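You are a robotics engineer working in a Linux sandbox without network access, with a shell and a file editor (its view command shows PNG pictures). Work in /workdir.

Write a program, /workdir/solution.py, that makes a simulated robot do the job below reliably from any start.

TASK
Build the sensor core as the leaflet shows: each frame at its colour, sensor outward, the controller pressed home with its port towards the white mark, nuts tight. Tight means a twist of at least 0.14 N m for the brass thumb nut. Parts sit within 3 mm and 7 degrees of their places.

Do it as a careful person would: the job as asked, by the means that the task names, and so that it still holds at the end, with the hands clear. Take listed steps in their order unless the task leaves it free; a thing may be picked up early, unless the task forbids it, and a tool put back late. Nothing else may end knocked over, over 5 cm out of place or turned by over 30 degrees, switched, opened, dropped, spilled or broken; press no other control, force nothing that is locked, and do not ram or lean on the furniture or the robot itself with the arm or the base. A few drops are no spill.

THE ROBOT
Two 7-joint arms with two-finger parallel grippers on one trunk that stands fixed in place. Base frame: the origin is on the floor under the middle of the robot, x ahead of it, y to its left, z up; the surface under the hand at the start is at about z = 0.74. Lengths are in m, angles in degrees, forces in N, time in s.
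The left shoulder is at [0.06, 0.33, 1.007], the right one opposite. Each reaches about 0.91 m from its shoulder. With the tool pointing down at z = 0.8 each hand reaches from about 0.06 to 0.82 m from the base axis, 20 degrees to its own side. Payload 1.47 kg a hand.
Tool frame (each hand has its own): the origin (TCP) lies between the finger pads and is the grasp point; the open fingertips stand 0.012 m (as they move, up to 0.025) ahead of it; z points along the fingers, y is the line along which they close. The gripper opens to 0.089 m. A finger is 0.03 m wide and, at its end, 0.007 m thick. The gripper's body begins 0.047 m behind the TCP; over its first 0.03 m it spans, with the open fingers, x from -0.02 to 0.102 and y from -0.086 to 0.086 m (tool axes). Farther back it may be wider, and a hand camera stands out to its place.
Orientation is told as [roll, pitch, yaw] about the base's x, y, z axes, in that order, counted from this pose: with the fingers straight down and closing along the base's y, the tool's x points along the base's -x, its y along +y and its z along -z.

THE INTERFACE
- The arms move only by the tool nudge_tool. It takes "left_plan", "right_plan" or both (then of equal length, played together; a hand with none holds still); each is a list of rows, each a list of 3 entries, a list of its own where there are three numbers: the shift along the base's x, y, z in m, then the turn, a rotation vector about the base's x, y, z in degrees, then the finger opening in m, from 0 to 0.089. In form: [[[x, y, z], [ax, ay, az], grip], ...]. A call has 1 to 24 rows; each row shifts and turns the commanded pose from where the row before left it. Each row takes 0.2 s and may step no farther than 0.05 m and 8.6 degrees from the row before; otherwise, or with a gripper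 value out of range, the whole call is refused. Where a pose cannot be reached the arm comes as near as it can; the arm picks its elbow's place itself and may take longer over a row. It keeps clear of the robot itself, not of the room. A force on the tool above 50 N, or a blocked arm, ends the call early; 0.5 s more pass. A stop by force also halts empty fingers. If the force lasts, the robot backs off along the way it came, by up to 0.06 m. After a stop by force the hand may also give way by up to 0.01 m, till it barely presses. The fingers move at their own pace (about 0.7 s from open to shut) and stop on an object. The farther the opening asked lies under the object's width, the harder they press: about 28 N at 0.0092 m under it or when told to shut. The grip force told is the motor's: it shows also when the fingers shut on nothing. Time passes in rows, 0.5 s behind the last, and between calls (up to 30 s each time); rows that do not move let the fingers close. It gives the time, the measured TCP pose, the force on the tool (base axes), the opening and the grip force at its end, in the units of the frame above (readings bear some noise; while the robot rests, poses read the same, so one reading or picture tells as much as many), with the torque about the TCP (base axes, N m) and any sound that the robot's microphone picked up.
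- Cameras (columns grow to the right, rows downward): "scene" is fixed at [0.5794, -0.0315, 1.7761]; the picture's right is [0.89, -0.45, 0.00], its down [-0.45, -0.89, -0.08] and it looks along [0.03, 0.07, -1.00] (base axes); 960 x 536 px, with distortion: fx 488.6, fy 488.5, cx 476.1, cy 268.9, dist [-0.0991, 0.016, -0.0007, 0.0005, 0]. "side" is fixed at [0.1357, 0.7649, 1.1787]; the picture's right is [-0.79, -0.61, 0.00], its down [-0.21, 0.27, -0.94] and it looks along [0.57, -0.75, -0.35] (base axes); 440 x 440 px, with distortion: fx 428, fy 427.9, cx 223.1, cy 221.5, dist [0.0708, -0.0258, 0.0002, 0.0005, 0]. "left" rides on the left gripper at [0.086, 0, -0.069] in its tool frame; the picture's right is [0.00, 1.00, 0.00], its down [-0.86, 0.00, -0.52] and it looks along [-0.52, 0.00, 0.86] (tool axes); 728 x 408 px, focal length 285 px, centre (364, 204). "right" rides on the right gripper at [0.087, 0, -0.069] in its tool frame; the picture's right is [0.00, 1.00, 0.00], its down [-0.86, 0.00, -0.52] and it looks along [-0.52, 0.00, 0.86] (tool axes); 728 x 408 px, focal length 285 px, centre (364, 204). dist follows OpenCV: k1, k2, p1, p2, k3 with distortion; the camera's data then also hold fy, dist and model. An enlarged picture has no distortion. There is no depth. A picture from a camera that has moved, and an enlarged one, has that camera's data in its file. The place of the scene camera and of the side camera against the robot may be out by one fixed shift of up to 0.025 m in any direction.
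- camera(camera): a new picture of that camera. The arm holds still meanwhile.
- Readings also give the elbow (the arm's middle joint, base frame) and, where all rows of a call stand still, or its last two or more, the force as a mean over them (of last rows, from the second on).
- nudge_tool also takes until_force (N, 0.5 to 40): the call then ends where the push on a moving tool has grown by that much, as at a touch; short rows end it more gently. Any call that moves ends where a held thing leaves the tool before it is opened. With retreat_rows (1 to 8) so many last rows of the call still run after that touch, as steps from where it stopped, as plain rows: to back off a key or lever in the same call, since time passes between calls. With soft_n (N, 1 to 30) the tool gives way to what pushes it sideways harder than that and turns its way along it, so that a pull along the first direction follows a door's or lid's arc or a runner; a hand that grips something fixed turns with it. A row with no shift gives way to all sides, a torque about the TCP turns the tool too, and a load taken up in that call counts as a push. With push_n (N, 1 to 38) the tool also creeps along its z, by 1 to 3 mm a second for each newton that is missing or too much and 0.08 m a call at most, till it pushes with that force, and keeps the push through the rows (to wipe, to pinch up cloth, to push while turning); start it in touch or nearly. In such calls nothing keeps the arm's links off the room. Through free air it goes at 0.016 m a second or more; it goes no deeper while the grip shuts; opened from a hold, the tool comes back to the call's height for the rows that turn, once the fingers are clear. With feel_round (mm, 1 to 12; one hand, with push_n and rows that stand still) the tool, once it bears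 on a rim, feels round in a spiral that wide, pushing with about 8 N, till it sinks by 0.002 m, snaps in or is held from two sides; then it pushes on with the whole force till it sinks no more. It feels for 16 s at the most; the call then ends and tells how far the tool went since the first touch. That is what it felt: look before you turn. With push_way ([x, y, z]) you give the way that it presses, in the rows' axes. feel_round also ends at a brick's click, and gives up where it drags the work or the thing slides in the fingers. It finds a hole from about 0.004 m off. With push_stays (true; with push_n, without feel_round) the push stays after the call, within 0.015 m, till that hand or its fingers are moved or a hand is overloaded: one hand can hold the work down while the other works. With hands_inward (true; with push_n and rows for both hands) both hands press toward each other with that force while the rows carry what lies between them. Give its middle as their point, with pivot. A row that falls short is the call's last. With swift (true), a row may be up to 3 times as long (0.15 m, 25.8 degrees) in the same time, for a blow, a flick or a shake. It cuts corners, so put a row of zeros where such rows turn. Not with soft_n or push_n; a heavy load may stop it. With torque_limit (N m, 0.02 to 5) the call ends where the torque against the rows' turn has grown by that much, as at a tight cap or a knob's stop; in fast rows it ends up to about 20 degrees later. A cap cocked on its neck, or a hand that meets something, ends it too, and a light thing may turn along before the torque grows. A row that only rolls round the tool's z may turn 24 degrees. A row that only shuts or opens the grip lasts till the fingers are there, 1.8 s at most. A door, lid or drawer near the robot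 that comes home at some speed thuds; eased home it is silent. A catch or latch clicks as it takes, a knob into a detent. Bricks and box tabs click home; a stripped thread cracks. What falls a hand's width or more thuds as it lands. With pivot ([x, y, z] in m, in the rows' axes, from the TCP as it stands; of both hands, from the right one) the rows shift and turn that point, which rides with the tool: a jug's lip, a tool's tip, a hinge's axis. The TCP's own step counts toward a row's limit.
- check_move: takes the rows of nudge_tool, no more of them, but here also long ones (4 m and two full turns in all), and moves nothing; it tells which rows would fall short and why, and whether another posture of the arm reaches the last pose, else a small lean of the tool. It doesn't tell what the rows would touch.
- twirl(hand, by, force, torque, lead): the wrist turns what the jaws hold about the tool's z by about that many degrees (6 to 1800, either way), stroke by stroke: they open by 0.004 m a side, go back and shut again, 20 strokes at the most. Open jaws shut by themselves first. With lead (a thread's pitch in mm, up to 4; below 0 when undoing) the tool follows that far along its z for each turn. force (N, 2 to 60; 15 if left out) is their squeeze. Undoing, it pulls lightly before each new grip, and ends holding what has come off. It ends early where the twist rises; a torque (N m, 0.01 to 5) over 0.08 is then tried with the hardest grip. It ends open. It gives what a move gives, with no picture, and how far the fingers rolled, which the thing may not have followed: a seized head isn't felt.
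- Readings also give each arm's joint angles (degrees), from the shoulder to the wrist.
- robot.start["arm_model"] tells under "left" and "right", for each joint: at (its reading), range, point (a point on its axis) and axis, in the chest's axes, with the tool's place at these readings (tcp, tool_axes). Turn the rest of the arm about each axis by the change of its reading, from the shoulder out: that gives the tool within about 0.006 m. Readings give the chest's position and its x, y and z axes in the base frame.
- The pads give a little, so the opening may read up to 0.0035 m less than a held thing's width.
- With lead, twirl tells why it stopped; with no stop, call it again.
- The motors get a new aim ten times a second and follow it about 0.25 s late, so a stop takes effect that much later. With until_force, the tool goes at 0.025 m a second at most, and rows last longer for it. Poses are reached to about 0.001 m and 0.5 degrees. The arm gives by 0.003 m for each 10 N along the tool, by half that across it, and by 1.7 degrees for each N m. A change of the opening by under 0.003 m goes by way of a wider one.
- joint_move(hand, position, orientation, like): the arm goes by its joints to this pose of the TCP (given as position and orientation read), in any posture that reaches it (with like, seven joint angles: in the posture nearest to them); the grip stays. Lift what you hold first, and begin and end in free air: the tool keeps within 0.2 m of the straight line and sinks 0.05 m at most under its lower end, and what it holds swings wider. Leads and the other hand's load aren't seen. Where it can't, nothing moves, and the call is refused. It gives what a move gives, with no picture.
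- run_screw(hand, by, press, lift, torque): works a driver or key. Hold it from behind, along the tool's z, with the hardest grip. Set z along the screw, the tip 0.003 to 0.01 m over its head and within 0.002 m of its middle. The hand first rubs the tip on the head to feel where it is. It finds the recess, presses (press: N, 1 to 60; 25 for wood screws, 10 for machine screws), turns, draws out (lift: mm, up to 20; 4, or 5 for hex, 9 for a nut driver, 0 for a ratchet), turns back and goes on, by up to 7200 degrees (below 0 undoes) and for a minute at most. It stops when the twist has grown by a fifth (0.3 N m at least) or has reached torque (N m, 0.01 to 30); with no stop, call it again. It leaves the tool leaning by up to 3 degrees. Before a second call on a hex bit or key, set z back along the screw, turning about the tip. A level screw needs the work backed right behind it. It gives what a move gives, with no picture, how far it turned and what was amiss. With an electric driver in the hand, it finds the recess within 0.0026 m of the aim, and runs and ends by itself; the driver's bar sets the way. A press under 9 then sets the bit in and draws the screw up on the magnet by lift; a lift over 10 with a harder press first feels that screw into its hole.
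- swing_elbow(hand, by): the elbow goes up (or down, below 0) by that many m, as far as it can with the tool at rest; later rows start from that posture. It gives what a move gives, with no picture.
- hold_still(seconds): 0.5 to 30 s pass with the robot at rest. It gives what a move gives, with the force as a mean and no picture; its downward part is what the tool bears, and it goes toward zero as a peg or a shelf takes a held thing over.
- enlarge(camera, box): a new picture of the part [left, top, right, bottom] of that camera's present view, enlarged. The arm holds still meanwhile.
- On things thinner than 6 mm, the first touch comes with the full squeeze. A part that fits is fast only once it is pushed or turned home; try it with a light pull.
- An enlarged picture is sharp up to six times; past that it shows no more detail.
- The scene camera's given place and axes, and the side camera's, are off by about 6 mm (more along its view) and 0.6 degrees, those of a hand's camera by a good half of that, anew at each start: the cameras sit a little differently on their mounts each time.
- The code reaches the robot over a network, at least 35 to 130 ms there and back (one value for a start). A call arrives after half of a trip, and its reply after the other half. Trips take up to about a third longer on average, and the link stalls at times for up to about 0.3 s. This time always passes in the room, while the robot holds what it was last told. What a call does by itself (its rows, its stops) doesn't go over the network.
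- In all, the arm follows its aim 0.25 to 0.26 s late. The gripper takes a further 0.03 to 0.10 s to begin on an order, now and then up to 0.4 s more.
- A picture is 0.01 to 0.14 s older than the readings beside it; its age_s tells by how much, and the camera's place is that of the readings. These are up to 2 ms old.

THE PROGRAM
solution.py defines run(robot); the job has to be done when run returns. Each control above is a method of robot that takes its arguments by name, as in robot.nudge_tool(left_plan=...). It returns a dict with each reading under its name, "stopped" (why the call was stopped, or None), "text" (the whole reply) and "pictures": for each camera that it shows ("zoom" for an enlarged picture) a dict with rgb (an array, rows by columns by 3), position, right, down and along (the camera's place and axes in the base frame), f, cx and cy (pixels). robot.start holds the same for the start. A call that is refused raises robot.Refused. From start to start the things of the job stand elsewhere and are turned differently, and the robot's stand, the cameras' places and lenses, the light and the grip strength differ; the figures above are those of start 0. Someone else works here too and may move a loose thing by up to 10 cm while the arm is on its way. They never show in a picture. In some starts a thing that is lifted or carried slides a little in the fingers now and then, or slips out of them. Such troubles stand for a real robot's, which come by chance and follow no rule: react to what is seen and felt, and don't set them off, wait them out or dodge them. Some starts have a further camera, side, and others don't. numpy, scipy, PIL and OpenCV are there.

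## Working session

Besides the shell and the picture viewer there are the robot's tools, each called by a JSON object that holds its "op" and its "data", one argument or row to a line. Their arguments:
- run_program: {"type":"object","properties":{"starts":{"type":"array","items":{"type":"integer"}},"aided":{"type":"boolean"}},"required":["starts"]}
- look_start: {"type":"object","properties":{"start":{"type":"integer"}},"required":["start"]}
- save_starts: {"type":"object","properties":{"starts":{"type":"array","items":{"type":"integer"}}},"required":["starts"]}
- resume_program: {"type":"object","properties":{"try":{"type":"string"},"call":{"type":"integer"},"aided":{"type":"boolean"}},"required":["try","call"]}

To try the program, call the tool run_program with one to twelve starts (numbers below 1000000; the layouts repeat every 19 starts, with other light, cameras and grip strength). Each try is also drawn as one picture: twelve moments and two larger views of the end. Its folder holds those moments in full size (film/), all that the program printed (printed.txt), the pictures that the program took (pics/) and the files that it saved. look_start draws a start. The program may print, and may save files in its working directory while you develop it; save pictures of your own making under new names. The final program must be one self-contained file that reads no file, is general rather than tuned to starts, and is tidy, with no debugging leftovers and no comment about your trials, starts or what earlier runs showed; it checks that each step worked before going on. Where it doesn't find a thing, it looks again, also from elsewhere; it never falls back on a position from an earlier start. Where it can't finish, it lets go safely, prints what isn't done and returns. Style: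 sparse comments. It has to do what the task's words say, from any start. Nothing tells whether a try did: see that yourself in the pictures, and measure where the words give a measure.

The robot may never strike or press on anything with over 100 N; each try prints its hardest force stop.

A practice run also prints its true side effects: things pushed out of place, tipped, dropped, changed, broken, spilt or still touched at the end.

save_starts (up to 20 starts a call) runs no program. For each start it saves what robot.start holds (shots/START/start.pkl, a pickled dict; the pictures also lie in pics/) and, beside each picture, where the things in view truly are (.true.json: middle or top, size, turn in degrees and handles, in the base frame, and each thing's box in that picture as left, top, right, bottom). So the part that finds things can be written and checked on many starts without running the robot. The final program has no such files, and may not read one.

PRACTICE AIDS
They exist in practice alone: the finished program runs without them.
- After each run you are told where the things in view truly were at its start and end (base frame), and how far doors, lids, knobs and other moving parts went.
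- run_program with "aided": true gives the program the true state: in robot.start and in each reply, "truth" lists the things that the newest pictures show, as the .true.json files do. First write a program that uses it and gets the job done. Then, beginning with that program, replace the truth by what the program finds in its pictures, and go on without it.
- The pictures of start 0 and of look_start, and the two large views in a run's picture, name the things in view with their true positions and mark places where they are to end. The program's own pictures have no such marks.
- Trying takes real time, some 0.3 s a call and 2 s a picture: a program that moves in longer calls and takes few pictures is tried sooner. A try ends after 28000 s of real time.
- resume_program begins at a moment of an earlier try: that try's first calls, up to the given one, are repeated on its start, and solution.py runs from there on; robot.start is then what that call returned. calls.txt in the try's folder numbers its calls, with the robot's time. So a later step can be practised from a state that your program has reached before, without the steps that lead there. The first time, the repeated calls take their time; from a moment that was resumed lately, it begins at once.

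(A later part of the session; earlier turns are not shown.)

View /workdir/v/a.png

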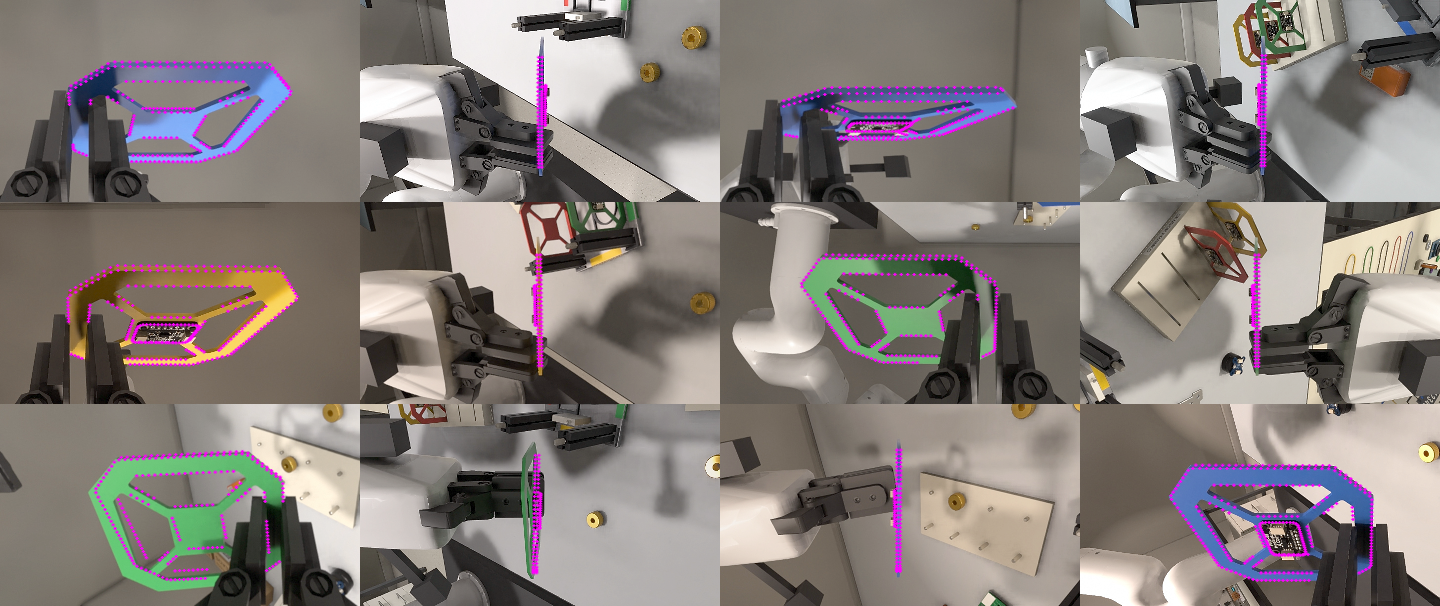

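```bash
cd /workdir && ls && wc -l src/*.py && cat mk
```

```text
__pycache__
cal0.py
calL3.pkl
calR3.pkl
calx.pkl
dbg.py
dev.py
e19.py
e20.py
e21.py
ed.py
fake.py
lib0.py
meas.py
mk
mkx
mont.py
mounts3.pkl
ortho.py
parts3.pkl
pics
pz.py
r3.pkl
runs
s1.py
sbase.py
shots
solution.py
src
src_018
src_v1
st.py
start0
t1.py
t10.py
t11.py
t12.py
t13.py
t14.py
t15.py
t16.py
t17.py
t18.py
t19.py
t2.py
t20.py
t21.py
t22.py
t23.py
t24.py
t25.py
t26.py
t27.py
t3.py
t4.py
t5.py
t6.py
t7.py
t8.py
t9.py
truth.py
v
worlds.pkl
worlds.py
x1.py
x2.py
x3.py
x4.py
x5.py
   247 src/a_geom.py
   210 src/b_models.py
   296 src/c_vision.py
   246 src/d_arm.py
   228 src/e_kinds.py
   339 src/f_bench.py
   317 src/g_hands.py
   376 src/h_build.py
  2259 total
#!/bin/bash
# ./mk: development build; ./mk final: the clean program
cd /workdir
if [ "$1" = final ]; then cat src/[a-y]_*.py | grep -v '#dbg' > solution.py
else cat src/[a-y]_*.py dbg.py $1 > solution.py; fi
python3 -m py_compile solution.py && python3 -m pyflakes solution.py 2>/dev/null | head
```

```bash
cd /workdir && cat src/a_*.py src/b_*.py src/c_*.py
```

```text
"""Builds the sensor core: finds each part by its edges, picks it up and seats it."""
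import math
import re
from dataclasses import dataclass
from functools import cached_property, lru_cache
from itertools import chain, permutations, product, takewhile
from operator import itemgetter

import cv2
import numpy as np
from scipy.spatial.transform import Rotation

MM = 1e-3
TABLE = 0.74
EX, EY, EZ = np.eye(3)
DOWN = np.diag([-1.0, 1.0, -1.0])
FIRST = itemgetter(0)


class Trouble(Exception):
    """A move did not work; it is worth another try."""


class Lost(Exception):
    """The job cannot go on."""


# ---------------------------------------------------------------- geometry

def rot(vector):
    return cv2.Rodrigues(np.radians(np.asarray(vector, float)))[0]


def rotvec(R):
    return Rotation.from_matrix(R).as_rotvec(degrees=True)


def rz(angle):
    return rot(EZ * angle)


def pose(R=None, p=(0, 0, 0)):
    T = np.eye(4)
    if R is not None:
        T[:3, :3] = R
    T[:3, 3] = p
    return T


def at(x=0.0, y=0.0, z=0.0, yaw=0.0):
    """A pose from millimetres and a heading."""
    return pose(rz(yaw), np.array([x, y, z]) * MM)


def inv(T):
    return pose(T[:3, :3].T, -T[:3, :3].T @ T[:3, 3])


def apply(T, points):
    return np.asarray(points) @ T[:3, :3].T + T[:3, 3]


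def shifted(T, shift):
    return pose(T[:3, :3], T[:3, 3] + shift)


def lifted(T, height):
    return shifted(T, EZ * height)


def turned(T, vector, about):
    R = rot(vector)
    return pose(R @ T[:3, :3], about + R @ (T[:3, 3] - about))


def unit(v):
    return v / np.maximum(np.linalg.norm(v, axis=-1, keepdims=True), 1e-12)


def norm(v):
    return math.sqrt(np.vdot(v, v))


def wrap(angle, period=360.0):
    return (angle + period / 2) % period - period / 2


def heading(v):
    return math.degrees(math.atan2(v[1], v[0]))


def towards(angle):
    return rz(angle)[:, 0]


def between(a, b):
    return math.degrees(math.acos(max(-1, min(1, a @ b / (norm(a) * norm(b))))))


def rect(x0, x1, y0, y1, radius=0.0):
    if not radius:
        return np.array([[x0, y0], [x1, y0], [x1, y1], [x0, y1]], float)
    centres = rect(x0 + radius, x1 - radius, y0 + radius, y1 - radius)
    return np.array([c + radius * towards(180 + 90 * k + a)[:2]
                     for k, c in enumerate(centres) for a in (0, 30, 60, 90)])


def circle(x, y, radius):
    n = int(np.clip(radius * 3, 12, 48))
    return np.array([(x, y) + radius / np.cos(np.pi / n) * towards(360 * k / n)[:2] for k in range(n)])


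def quarters(points):
    return [np.asarray(points, float) @ rz(90 * k)[:2, :2].T for k in range(4)]


def sides(polygon):
    return zip(polygon, np.roll(polygon, -1, 0))


class Shape:
    """The edges that show in a picture and the convex solids that hide or block, built in mm."""

    def __init__(self, step=2.0):
        self.step, self.rows, self.solids, self.marks = step, [], [], []

    def edge(self, a, b, face, other=None, smooth=False):
        a, b = np.array(a, float), np.array(b, float)
        count = max(1, int(norm(b - a) / self.step + 0.37))
        for k in range(count):
            point = (a + (b - a) * (k + 0.5) / count) * MM
            self.rows.append([*point, *unit(b - a), *face, *(face if other is None else other), smooth])

    def paint(self, polygon, z, face=EZ, closed=True):
        for a, b in list(sides(polygon))[:None if closed else -1]:
            self.edge([*a, z], [*b, z], face)

    def mark(self, colour, spots, z):
        self.marks += [(colour, np.array([x, y, z + 0.4]) * MM) for x, y in spots]

    def walls(self, polygon, z0, z1, rims="oo", hole=False, closed=True):
        """Edges of an anticlockwise outline drawn out from z0 to z1.

        The lower and the upper rim each count always (a), only as the outline (o) or never (-).
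        """
        along = unit(np.roll(polygon, -1, 0) - polygon)
        out = np.c_[along[:, 1], -along[:, 0], np.zeros(len(polygon))] * (-1 if hole else 1)
        for k, (a, b) in enumerate(list(sides(polygon))[:None if closed else -1]):
            for kind, z, face in zip(rims, (z0, z1), (-EZ, EZ)):
                if kind != "-":
                    self.edge([*a, z], [*b, z], face, out[k], kind == "o")
            if not hole and z1 - z0 > 4:
                self.edge([*a, z0], [*a, z1], out[k - 1], out[k], True)

    def rolled(self, x, y, radius, z, up):
        """Outlines of the four rounded edges round a box's top or bottom."""
        for k, (reach, half) in enumerate(((x, y), (y, x)) * 2):
            R = rz(90 * k)
            for a in range(0, 91, 15):
                point, first, second = (rot(-EY * up * b)[:, 0] for b in (a, max(a - 7.5, 0), min(a + 7.5, 90)))
                middle = [reach, 0, z] + radius * point
                self.edge(R @ (middle - EY * half), R @ (middle + EY * half), R @ first, R @ second, True)

    def solid(self, polygon, z0, z1):
        polygon = polygon[::max(1, len(polygon) // 12)]
        along = unit(np.roll(polygon, -1, 0) - polygon)
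        out = np.c_[along[:, 1], -along[:, 0], np.zeros(len(polygon))]
        limits = np.r_[(out[:, :2] * polygon).sum(1), z1, -z0]
        corners = np.array([[*p, z] for p in polygon for z in (z0, z1)])
        self.solids.append((np.vstack([out, EZ, -EZ]), limits * MM, corners * MM))

    def prism(self, polygon, z0, z1, rims="oo"):
        self.walls(polygon, z0, z1, rims)
        self.solid(polygon, z0, z1)

    def include(self, other, T):
        """Takes in another shape's edges and solids at that pose."""
        R, rows = T[:3, :3], other.table
        self.rows += np.c_[apply(T, rows[:, :3]), rows[:, 3:12] @ np.kron(np.eye(3), R.T), rows[:, 12]].tolist()
        self.solids += [(normals @ R.T, limits + normals @ R.T @ T[:3, 3], apply(T, corners))
                        for normals, limits, corners in other.solids]

    @cached_property
    def table(self):
        return np.array(self.rows)

    @cached_property
    def corners(self):
        return np.vstack([s[2] for s in self.solids])

    @cached_property
    def middle(self):
        return (self.corners.min(0) + self.corners.max(0)) / 2

    @cached_property
    def radius(self):
        return np.linalg.norm(self.corners - self.middle, axis=1).max()

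    @cached_property
    def skin(self):
        """Points over the solids' surfaces."""
        points = []
        for _, _, corners in self.solids:
            low, high = corners[::2], corners[1::2]
            ring = np.vstack([np.linspace(a, b, int(norm(b - a) / 0.004) + 1, endpoint=False)
                              for a, b in sides(low)])
            height = high[0, 2] - low[0, 2]
            points += [ring + EZ * h for h in np.linspace(0, height, int(height / 0.005) + 2)]
            core = (ring[::2] + ring.mean(0)) / 2
            points += [core, core + EZ * height]
        return np.vstack(points)

    def hides(self, points, eye, margin):
        hidden = np.zeros(len(points), bool)
        if not (np.linalg.norm(np.cross(unit(points - eye), self.middle - eye), axis=1) < self.radius + margin).any():
            return hidden
        for normals, limits, _ in self.solids:
            room = limits + margin - points @ normals.T
            rate = (eye - points) @ normals.T
            t = room / np.where(np.abs(rate) < 1e-9, 1e-9, rate)
            enter = np.where(rate <= -1e-9, t, 0).max(1)
            leave = np.where(rate > -1e-9, t, 1).min(1)
            hidden |= np.maximum(enter, 0) < leave
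        return hidden

    def gap(self, points):
        """About how far the nearest of the points is from the solids."""
        return min((points @ normals.T - limits).max(1).min() for normals, limits, _ in self.solids)

    def seen(self, T, eye, hiders=(), most=700):
        """Edge points in sight from the eye, with their directions, in the base frame."""
        rows = self.table
        local = apply(inv(T), eye)
        ray = unit(local - rows[:, :3])
        first, second = (ray * rows[:, 6:9]).sum(1) > 0.02, (ray * rows[:, 9:12]).sum(1) > 0.02
        keep = np.where(rows[:, 12] > 0, first ^ second, first | second)
        rows = rows[keep & (np.abs((ray * rows[:, 3:6]).sum(1)) < 0.96)]
        if len(rows) > most:
            rows = rows[np.linspace(0, len(rows) - 1, most).astype(int)]
        rows = rows[~self.hides(rows[:, :3], local, -0.25 * MM)]
        points, along = apply(T, rows[:, :3]), rows[:, 3:6] @ T[:3, :3].T
        for shape, where in hiders:
            back = inv(where)
            free = ~shape.hides(apply(back, points), apply(back, eye), 0.3 * MM)
            points, along = points[free], along[free]
        return points, along


# ---------------------------------------------------------------- the parts, in mm

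FLOOR, PLATE, ROD, ROD_TIP, SUPPORT, POST = 7.7, 8.5, 47.0, 106.0, 40.3, 84.0
SLOTS = (-66, -22, 22, 66)
SIDES = {"yellow": 0, "green": 90, "blue": 180, "red": 270}


def base_shape():
    s = Shape(2.5)
    s.solid(rect(-62, 62, -62, 62), 0, PLATE - 0.2)
    for strip in quarters([[59.9, 29.9], [51.3, 29.9], [51.3, -29.9], [59.9, -29.9]]):
        s.paint(strip, PLATE, closed=False)
    for colour, spots in zip(SIDES, quarters([[56.5, -22], [56.5, 0], [56.5, 22]])):
        s.mark(colour, spots, PLATE)
    for x, y in quarters([ROD, ROD]):
        s.prism(circle(x, y, 2.8), PLATE, 93, "--")
        s.prism(circle(x, y, 3.0), 94, ROD_TIP - 2, "--")
    s.walls(rect(-32.2, 32.2, -33.7, -4.3), PLATE, PLATE + 3.3, hole=True)
    s.walls(np.array([[-35, -19], [-35, -36], [35, -36], [35, -19]]), PLATE, PLATE + 3.3, closed=False)
    s.walls(circle(0, 19.5, 18.25), PLATE, PLATE + 3.3, hole=True)
    s.walls(circle(0, 19.5, 20.3), PLATE, PLATE + 3.3)
    for x, y in ((38.5, 11), (-38.5, 0)):
        s.prism(rect(x - 3.4, x + 3.4, -17.9, 17.9), PLATE, SUPPORT, "-a")
        s.prism(circle(x, y, 1.9), SUPPORT, 46, "--")
    for bracket in quarters([[40.1, 60.4], [40.1, 56.6], [56.6, 56.6], [56.6, 40.1], [60.4, 40.1]]):
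        s.walls(bracket, PLATE, PLATE + 3.9, closed=False)
    return s


def battery_shape():
    s = Shape()
    s.prism(rect(-31.2, 31.2, -13.7, 13.7, 3.2), 2.7, 13.6, "--")
    s.solid(rect(-28.5, 28.5, -11, 11), 0, 16.3)
    s.rolled(28.5, 11, 2.7, 13.6, 1)
    s.rolled(28.5, 11, 2.7, 2.7, -1)
    s.paint(rect(7.5, 26.6, -10.7, 10.7), 16.3)
    s.mark("orange", [*rect(-24, -12, -7, 7), *rect(-6, 2, -7, 7)], 16.3)
    s.mark("orange", [*rect(-20, 20, -12.6, 12.6), (-30, 0)], 15.5)
    s.mark("not orange", rect(12, 22, -6, 6), 16.3)
    s.mark("not orange", [*rect(-18, 18, -23, 23), (-41, 0), (41, 0)], 8)
    return s


def motor_shape():
    s = Shape(1.5)
    s.prism(circle(0, 0, 17.4), 0, 18)
    s.solid(rect(-12.5, 12.5, -12.5, 12.5), 22.6, 24.2)
    for i in (-1, 1):
        s.prism(rect(*sorted((i * 7.3, i * 13.1)), -5.05, 5.05), 24.2, 27.6, "-a")
        s.paint(circle(0, i * 9.6, 3.2), 24.7)
        s.mark("not dark", [(i * 10.2, -2), (i * 10.2, 2)], 27.6)
        for j in (-1, 1):
            ear = [(i * 11.9, j * 11.5) + 4.7 * towards(heading((i, j)) + a)[:2] for a in range(-90, 91, 20)]
            s.paint(np.array(ear), 24.2, closed=False)
            s.solid(circle(i * 11.9, j * 11.5, 4.6), 22.6, 24.2)
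    s.mark("dark", [*rect(-8, 8, -10, 10), *rect(-3, 3, -3, 3)], 24.2)
    s.mark("dark", quarters([15, 0]), 18)
    s.mark("not dark", quarters([26, 0]) + quarters([20, 20]), 12)
    return s


def deck_shape():
    s = Shape()
    s.prism(rect(-43, 43, -22, 22, 2), 0, 1.6, "-a")
    s.paint(circle(38.6, 11, 2.35), 1.6)
    s.paint(circle(-38.6, 0, 2.35), 1.6)
    s.paint(np.array([[42.3, 5.6], [28.3, 5.6], [28.3, -20.4], [42.3, -20.4]]), 1.6, closed=False)
    s.prism(rect(-20, 20, 11, 14.5), 1.6, 10.1)
    s.prism(rect(-20, 20, -14.5, -11), 1.6, 10.1)
    s.mark("green", [*rect(-37, -28, -15, 15), (-33, 8), (-33, -8), (0, 0), (31, 17), (-12, 19), (12, -19)], 1.6)
    s.mark("not green", rect(32, 38, -15, 0), 1.6)
    s.mark("not green", [*rect(-25, 25, -30, 30), (-51, 0), (51, 0)], 1.6)
    return s


def controller_shape():
    s = Shape(1.5)
    s.prism(rect(-25.9, 25.9, -14.55, 14.55, 2), 8, 9.6)
    s.prism(rect(-18.5, -1.15, -7.85, 7.85), 9.6, 12.7, "-a")
    s.prism(rect(20.4, 26.4, -3.9, 3.9), 9.6, 12.2, "-a")
    for i in (-1, 1):
        s.solid(rect(-19, 19, i * 12.7 - 1.2, i * 12.7 + 1.2), 0, 8)
        for j in (-1, 1):
            s.paint(circle(i * 23.2, j * 11.85, 1.4), 9.6)
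    s.mark("dark", [*rect(3, 10, -8, 8), *rect(-22.5, 15, -5, 5), (6, 0), (12, 0)], 9.6)
    s.mark("not dark", rect(-14, -6, -4, 4), 12.7)
    s.mark("not dark", [*rect(-15, 15, -23, 23), (-34, 0), (34, 0)], 5)
    return s


def post_shape():
    s = Shape(1.2)
    s.solid(rect(-8.9, 8.9, -8.9, 8.9), 0, POST)
    for z, face in ((POST, EZ), (0, -EZ)):
        s.paint(circle(0, 0, 3.3), z, face)
        for notch in quarters([[8.9, -1.5], [4.9, -1.5], [4.9, 1.5], [8.9, 1.5]]):
            s.paint(notch, z, face, closed=False)
        for k, i in product(range(4), (-1, 1)):
            R = rz(90 * k)
            s.edge(R @ [8.9, i * 1.8, z], R @ [8.9, i * 8.1, z], face, R @ EX)
    s.step = 3.5
    s.walls(rect(-8.9, 8.9, -8.9, 8.9, 0.8), 0, POST, "--")
    for z in (8, 30, 54, 76):
        s.mark("dark", quarters([9.4, 0]), z)
    s.mark("not dark", quarters([21, 0]), -2)
    s.mark("not dark", quarters([21, 0]), POST + 2)
    return s


def frame_shape(colour):
    """Lies in the xy plane, its top towards y and its sensor towards z."""
    s = Shape(2.5)
    s.walls(np.vstack(quarters([[41.5, -26.5], [41.5, 26.5]])), -1, 1, "aa")
    corner = [[41.5, 26.5], [26.5, 41.5], [25.5, 33.2], [33.2, 25.5]]
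    for block in [*quarters(rect(33.2, 41.5, -26.5, 26.5)), *quarters(corner), rect(-14.9, 14.9, -11.9, 11.9)]:
        s.solid(block, -1, 1)
    for z, face in ((1, EZ), (-1, -EZ)):
        for line in ([[33.2, -22], [33.2, 22]], [[19.65, 16], [27.65, 24]], [[16, 19.65], [24, 27.65]]):
            for copy in quarters(line):
                s.paint(copy, z, face, closed=False)
        for i in (-1, 1):
            s.edge([i * 14.9, -10, z], [i * 14.9, 10, z], face)
            s.edge([-9, i * 11.9, z], [9, i * 11.9, z], face)
        s.mark(colour, np.vstack(quarters([[37.3, -18], [37.3, 18]])), z * 1.4 - 0.4)
    s.mark(colour, rect(-7, 7, -4, 4), -1.8)
    s.mark("not " + colour, rect(-7, 7, -4, 4), 2.7)
    s.step = 1.5
    s.prism(rect(-12.7, 12.7, -8.7, 8.7, 2.5), 1, 2.7, "-a")
    return s


def top_shape():
    s = Shape(2.5)
    for line in ([[51.5, -34], [51.5, 34]], [[42.7, -32], [42.7, 32]], [[56.9, 39], [56.9, 54.9]],
                 [[54.9, 56.9], [39, 56.9]], [[22.7, 19], [37.7, 34]], [[19, 22.7], [34, 37.7]]):
        for copy in quarters(line):
            s.paint(copy, 3, closed=False)
    for x, y in quarters([ROD, ROD]):
        s.paint(circle(x, y, 3.55), 3)
    for block in quarters(rect(42.7, 51.5, -37, 37)) + quarters(rect(37, 56.9, 37, 56.9)):
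        s.solid(block, 0, 3)
    s.prism(circle(0, 0, 21.8), 3, 5.8)
< truncated lines 391-457 >
..., 75, 89), (25, 23.5, 21, 17, 12)) * MM

# ---------------------------------------------------------------- seeing

# hue, its spread, and the depths of colour at which it begins to count and counts in full
HUES = {"red": (28, 22, 0.2, 0.45), "orange": (49, 18, 0.12, 0.3), "yellow": (75, 18, 0.22, 0.45),
        "brass": (81, 23, 0.16, 0.33), "beige": (69, 40, 0.035, 0.075), "green": (160, 47, 0.12, 0.3),
        "blue": (-113, 45, 0.1, 0.3)}


def sample(image, u):
    u = np.ascontiguousarray(u - 0.5, np.float32)
    return cv2.remap(image, u.reshape(-1, u.shape[-2], 2), None, cv2.INTER_LINEAR,
                     borderMode=cv2.BORDER_REPLICATE).reshape(*u.shape[:-1], -1)


def tones(rgb):
    """Lightness and two colour opponents on a log scale, so that shade leaves the colours be."""
    r, g, b = np.moveaxis(np.log(rgb.astype(np.float32) + 16), -1, 0)
    return np.stack([(r + g + b) / 3, r - g, (r + g) / 2 - b], -1)


def ramp(x, low, high):
    return np.clip((x - low) / (high - low), 0, 1)


def likeness(colour, tone, grey):
    """From 0 to 1: how well the tones go by that name, where the table has that grey."""
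    light, a, b = np.moveaxis(tone - grey, -1, 0)
    depth = np.hypot(a, b)
    if colour == "dark":
        return ramp(-light, 0.5, 0.95) * ramp(-depth, -0.8, -0.55)
    if colour == "vivid":
        return ramp(depth, 0.14, 0.3)
    hue, width, low, high = HUES[colour]
    like = ramp(depth, low, high) * np.exp(-(wrap(np.degrees(np.arctan2(b, a)) - hue) / width) ** 4)
    if colour == "beige":
        return like * ramp(-depth, -0.4, -0.25)
    if colour == "brass":
        glare = ramp(tone[..., 0] + tone[..., 2] / 3, 5.5, 5.56) * ramp(light, 0.05, 0.15)
        return np.maximum(like, 0.85 * glare)
    return like


def slopes(image, blur):
    image = cv2.GaussianBlur(image, (0, 0), blur)
    return [cv2.Sobel(image, cv2.CV_32F, *order, scale=1 / 8) for order in ((1, 0), (0, 1))]


class View:
    """A picture with its camera's pose; hiders are the shapes known to stand in the way."""

    def __init__(self, picture, camera, hiders=()):
        self.rgb, self.f = picture["rgb"], picture["f"]
        self.centre = np.array([picture["cx"], picture["cy"]])
        self.size = np.array(self.rgb.shape[1::-1])
        self.camera, self.hiders, self.levels = camera, list(hiders), {}

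    @property
    def eye(self):
        return self.camera[:3, 3]

    @cached_property
    def tones(self):
        return tones(self.rgb)

    @cached_property
    def slopes(self):
        return slopes(self.tones, 0.9)

    def project(self, points):
        local = (points - self.eye) @ self.camera[:3, :3]
        return self.centre + self.f * local[..., :2] / np.maximum(local[..., 2:], 1e-3)

    def inside(self, u, border=4):
        return ((u > border) & (u < self.size - border)).all(-1)

    @cached_property
    def grey(self):
        line = np.linspace(0, 1, 40)
        u = self.project(np.array([[0.3 + 0.5 * a, b - 0.5, TABLE] for a in line for b in line]))
        if self.inside(u).sum() < 200:
            u = np.array(list(product(line, line))) * self.size
        tone = sample(self.tones, u[self.inside(u)][None])[0]
        return np.median(tone[tone[:, 0] >= np.percentile(tone[:, 0], 25)], 0)

    def colours(self, shape, T, hiders=()):
        """For each of the shape's colour marks in sight: whether it should show, and how well it does."""
        points = apply(T, np.array([p for _, p in shape.marks]))
        u = self.project(points)
        seen = self.inside(u)
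        for other, where in [(shape, T), *self.hiders, *hiders]:
            seen &= ~other.hides(apply(inv(where), points), apply(inv(where), self.eye), 0)
        tone = sample(self.tones, u[None] + np.array([[-0.7, -0.7], [0.7, 0.7]])[:, None]).mean(0)
        return [(" " not in name, likeness(name.split()[-1], t, self.grey))
                for (name, _), t, ok in zip(shape.marks, tone, seen) if ok]

    def outline(self, shape, T, hiders=(), most=700):
        """Visible edge points, their pixels and normals, and the pixels' motion per metre."""
        points, along = shape.seen(T, self.eye, [*self.hiders, *hiders], most)
        u = self.project(points)
        keep = self.inside(u)
        points, along, u = points[keep], along[keep], u[keep]
        motion = np.stack([self.project(points + e * 1e-5) - u for e in np.eye(3)], -1) * 1e5
        tangent = unit(np.einsum("nij,nj->ni", motion, along))
        return points, u, np.c_[-tangent[:, 1], tangent[:, 0]], motion

    def match(self, shape, T, reach, hiders=()):
        """For each edge point: its place, its normal, the offset to the picture's edge and a weight."""
        points, u, normal, motion = self.outline(shape, T, hiders)
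        if len(points) < 3:
            return np.zeros((0, 3)), np.zeros((0, 3)), np.zeros(0), np.zeros(0)
        pull = np.einsum("ni,nij->nj", normal, motion)
        scale = np.linalg.norm(pull, axis=1)
        span = max(reach * np.median(scale), 1.5)
        steps = np.arange(-np.ceil(span) - 1, np.ceil(span) + 1.1, 0.5)
        tangent = np.c_[normal[:, 1], -normal[:, 0]]
        spots = (u[:, None, None] + steps[:, None] * normal[:, None, None]
                 + np.array([-1.5, 0, 1.5])[:, None, None] * tangent[:, None, None])
        across = sum(sample(g, spots).mean(1) * normal[:, k, None, None] for k, g in enumerate(self.slopes))
        aside = sum(sample(g, spots[:, 1]) * tangent[:, k, None, None] for k, g in enumerate(self.slopes))
        strength = np.linalg.norm(across, axis=-1)
        left, here, right = strength[:, :-2], strength[:, 1:-1], strength[:, 2:]
        peak = (here >= left) & (here > right) & (here > 1.7 * np.linalg.norm(aside, axis=-1)[:, 1:-1])
        merit = peak * np.sqrt(here) * np.exp(-(steps[1:-1] / span) ** 2)
        pick = np.arange(len(u)), merit.argmax(1)
        bend = np.minimum(left[pick] - 2 * here[pick] + right[pick], -1e-9)
        offset = steps[1:-1][pick[1]] + 0.25 * np.clip((left[pick] - right[pick]) / bend, -1, 1)
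        weight = peak[pick] * here[pick] ** 2 / (here[pick] ** 2 + 0.025 ** 2)
        return points, pull / scale[:, None], offset / scale, weight

    def grain(self, shrink):
        """Edge directions as doubled angles, in a picture made smaller."""
        shrink = 1.25 ** max(0, round(np.log(shrink) / np.log(1.25)))
        if shrink not in self.levels:
            small = cv2.resize(self.tones, None, fx=1 / shrink, fy=1 / shrink, interpolation=cv2.INTER_AREA)
            gx, gy = slopes(small, 0.7)
            xx, xy, yy = (gx * gx).sum(-1), (gx * gy).sum(-1), (gy * gy).sum(-1)
            field = np.stack([xx - yy, 2 * xy], -1) / (xx + yy + 0.04 ** 2)[..., None]
            self.levels[shrink] = cv2.GaussianBlur(field, (0, 0), 0.6)
        return self.levels[shrink], shrink


def sweep(shape, poses, views, shifts, step, hiders=(), keep=4):
    """The best few of all the poses under all the shifts, with their scores."""
    scores = np.zeros((len(poses), len(shifts)))
    for k, T in enumerate(poses):
        count = 0
        for view in views:
            points, u, normal, motion = view.outline(shape, T, hiders, 220)
            if len(points) < 3:
                continue
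            field, shrink = view.grain(0.8 * step * view.f / norm(apply(T, shape.middle) - view.eye))
            spots = (u + (shifts @ motion.reshape(-1, 3).T).reshape(len(shifts), -1, 2)) / shrink
            doubled = np.c_[normal[:, 0] ** 2 - normal[:, 1] ** 2, 2 * normal[:, 0] * normal[:, 1]]
            scores[k] += sample(field, spots).reshape(len(shifts), -1) @ doubled.ravel()
            count += len(points)
        scores[k] /= count + 10
    found = []
    for index in np.argsort(-scores, axis=None)[:60 * keep]:
        k, j = divmod(index, len(shifts))
        T = shifted(poses[k], shifts[j])
        if all(np.abs(apply(T, shape.corners) - apply(other, shape.corners)).max() > 3 * step for _, other in found):
            found.append((scores[k, j], T))
            if len(found) == keep:
                break
    return found


def tint(shape, T, views, hiders=()):
    """Near 1 where the colours are as they should be, near 0 where they are not."""
    marks = np.array([m for view in views for m in view.colours(shape, T, hiders)], float).reshape(-1, 2)
    wanted, like = marks.T
    return (wanted @ like) / (wanted.sum() + 0.3) - ((1 - wanted) @ like) / ((1 - wanted).sum() + 1)


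def spots(shape, rest, headings, view, centre, span, keep, step=0.003):
    """The poses within span of the centre at which the picture's colours suit the shape best."""
    border = int((shape.radius + 0.03) / step)
    nx, ny = (np.asarray(span) / step * np.ones(2)).astype(int)
    x, y = np.meshgrid(*(c + np.arange(-n - border, n + border + 1) * step for c, n in zip(centre, (nx, ny))),
                       indexing="ij")
    blurred = cv2.GaussianBlur(view.tones, (0, 0), 0.3 * step * view.f / (view.eye[2] - TABLE))

    @lru_cache
    def plan_view(colour, level):
        u = view.project(np.stack([x, y, np.full_like(x, TABLE + level * step)], -1))
        return (likeness(colour, sample(blurred, u), view.grey) * view.inside(u)).astype(np.float32)

    marks = [(name, apply(rest, p)) for name, p in shape.marks
             if not shape.hides(p[None], apply(inv(rest), 10 * EZ), 0)[0] or " " not in name]
    wanted = np.array([" " not in name for name, _ in marks])
    weights = np.where(wanted, 1 / wanted.sum(), -1 / max(1, (~wanted).sum()))
    scores = np.zeros((len(headings), 2 * nx + 1, 2 * ny + 1), np.float32)
    for score, angle in zip(scores, headings):
        R = rz(angle)
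        for (name, point), weight in zip(marks, weights):
            i, j, level = np.round(R @ point / step).astype(int) + (border, border, 0)
            score += weight * plan_view(name.split()[-1], level)[i:i + 2 * nx + 1, j:j + 2 * ny + 1]
    best, found = scores.max(0), []
    while len(found) < keep and best.max() > 0.15:
        i, j = np.unravel_index(best.argmax(), best.shape)
        place = x[i + border, j + border], y[i + border, j + border], TABLE
        found.append((best[i, j], pose(rz(headings[scores[:, i, j].argmax()]), place) @ rest))
        best[max(0, i - 5):i + 6, max(0, j - 5):j + 6] = 0
    return found


def stitched(pictures, camera):
    """One view out of several enlargements from the same place."""
    f = np.median([p["f"] for p in pictures])
    boxes = [(np.array([[0, 0], p["rgb"].shape[1::-1]]) - (p["cx"], p["cy"])) * f / p["f"] for p in pictures]
    low = np.min(boxes, (0, 1))
    size = tuple((np.max(boxes, (0, 1)) - low).astype(int))
    whole = np.zeros((*size[::-1], 3), np.uint8) + np.median(pictures[0]["rgb"], (0, 1)).astype(np.uint8)
    for p, box in sorted(zip(pictures, boxes), key=lambda pair: pair[0]["f"]):
        scale = f / p["f"]
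        warp = np.c_[np.eye(2) * scale, box[0] - low + (scale - 1) / 2]
        cv2.warpAffine(p["rgb"], warp, size, whole, borderMode=cv2.BORDER_TRANSPARENT)
    return View({"rgb": whole, "f": f, "cx": -low[0], "cy": -low[1]}, camera)


def grid(span, step, first=EX, second=EY):
    line = np.arange(-round(span / step), round(span / step) + 1) * step
    return np.array([a * first + b * second for a in line for b in line if np.hypot(a, b) <= span * 1.1])


def robust_solve(J, offset, weight, reach, stiffness, drift):
    """One weighted least-squares step, held back by a prior from which the estimate is `drift` away."""
    x = np.zeros(J.shape[1])
    for _ in range(5):
        w = weight / (1 + ((offset - J @ x) / max(0.35 * reach, 0.12 * MM)) ** 2) / (0.5 * MM) ** 2
        x = np.linalg.solve((J.T * w) @ J + np.diag(stiffness), (J.T * w) @ offset - stiffness * drift)
    return x


def twist_rows(points, normals, about, axes):
    return np.c_[normals @ axes, np.radians(np.cross(points - about, normals)) @ axes]


def twisted(T, x, about, axes):
    return shifted(turned(T, axes @ x[3:], about), axes @ x[:3])


def agreement(shape, T, views, hiders=()):
    """The share of the shape's visible edges that the pictures show where they should be."""
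    hits = count = 0
    for view in views:
        _, _, offset, weight = view.match(shape, T, 0.5 * MM, hiders)
        pixel = norm(apply(T, shape.middle) - view.eye) / view.f
        hits += (weight * np.exp(-(offset / max(0.4 * MM, 1.3 * pixel)) ** 2)).sum()
        count += len(weight)
    return hits / (count + 5)


def fit(shape, T, views, play, axes=np.eye(3), about=None, hiders=(), reaches=(1.6, 1.0, 0.6, 0.4)):
    """Pulls a pose onto the pictures' edges; play is its spread in mm and degrees along the axes."""
    about = apply(T, shape.middle) if about is None else about
    stiffness = 1 / (np.array(play, float) * [MM, MM, MM, 1, 1, 1]) ** 2
    x, now = np.zeros(6), T
    for reach in np.array(reaches) * MM:
        points, normals, offset, weight = map(np.concatenate, zip(*(v.match(shape, now, reach, hiders) for v in views)))
        J = twist_rows(points, normals, about + axes @ x[:3], axes)
        x = x + robust_solve(J, offset, weight, reach, stiffness, x)
        now = twisted(T, x, about, axes)
    return agreement(shape, now, views, hiders), now


def sighting(shape, T, view):
    """Matches for a level thing that one picture shows up to 25 mm from where it was expected."""
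    middle = apply(T, shape.middle)
    poses = [turned(T, EZ * angle, middle) for angle in (-3, 0, 3)]
    found = sweep(shape, poses, [view], grid(0.025, 0.002), 0.002, keep=3)
    _, there = max((fit(shape, P, [view], (5, 5, 5, 1, 1, 5)) for _, P in found), key=FIRST)
    points = np.repeat(apply(T, shape.corners), 2, 0)
    normals = unit(np.cross(points - view.eye, np.tile(view.camera[:3, :2].T, (len(shape.corners), 1))))
    offset = ((apply(there @ inv(T), points) - points) * normals).sum(1)
    return points, normals, offset, np.ones(len(offset))


def calibrate(shape, T, views):
    """Finds the hand camera's offset on its mount from several views of one level thing."""
    stiffness = 1 / np.array([0.02, 0.02, 2e-5, 0.003, 0.003, 10, 0.005, 0.005, 0.005, 0.6, 0.6, 0.6]) ** 2
    given, about = [v.camera for v in views], apply(T, shape.middle)
    x, now = np.zeros(12), T
    for reach in np.array([6, 2.5, 1.5, 1.0, 0.6, 0.4, 0.4]) * MM:
        rows = []
        for view in views:
            points, normals, offset, weight = sighting(shape, T, view) if now is T else view.match(shape, now, reach)
            rows.append(np.c_[twist_rows(points, normals, about, np.eye(3)),
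                              -twist_rows(points, normals, view.eye, view.camera[:3, :3]), offset, weight])
        rows = np.vstack(rows)
        x = x + robust_solve(rows[:, :12], rows[:, 12], rows[:, 13], reach, stiffness, x)
        now, mount = twisted(T, x[:6], about, np.eye(3)), pose(rot(x[9:]), x[6:9])
        for view, camera in zip(views, given):
            view.camera = camera @ mount
    return mount, now
```

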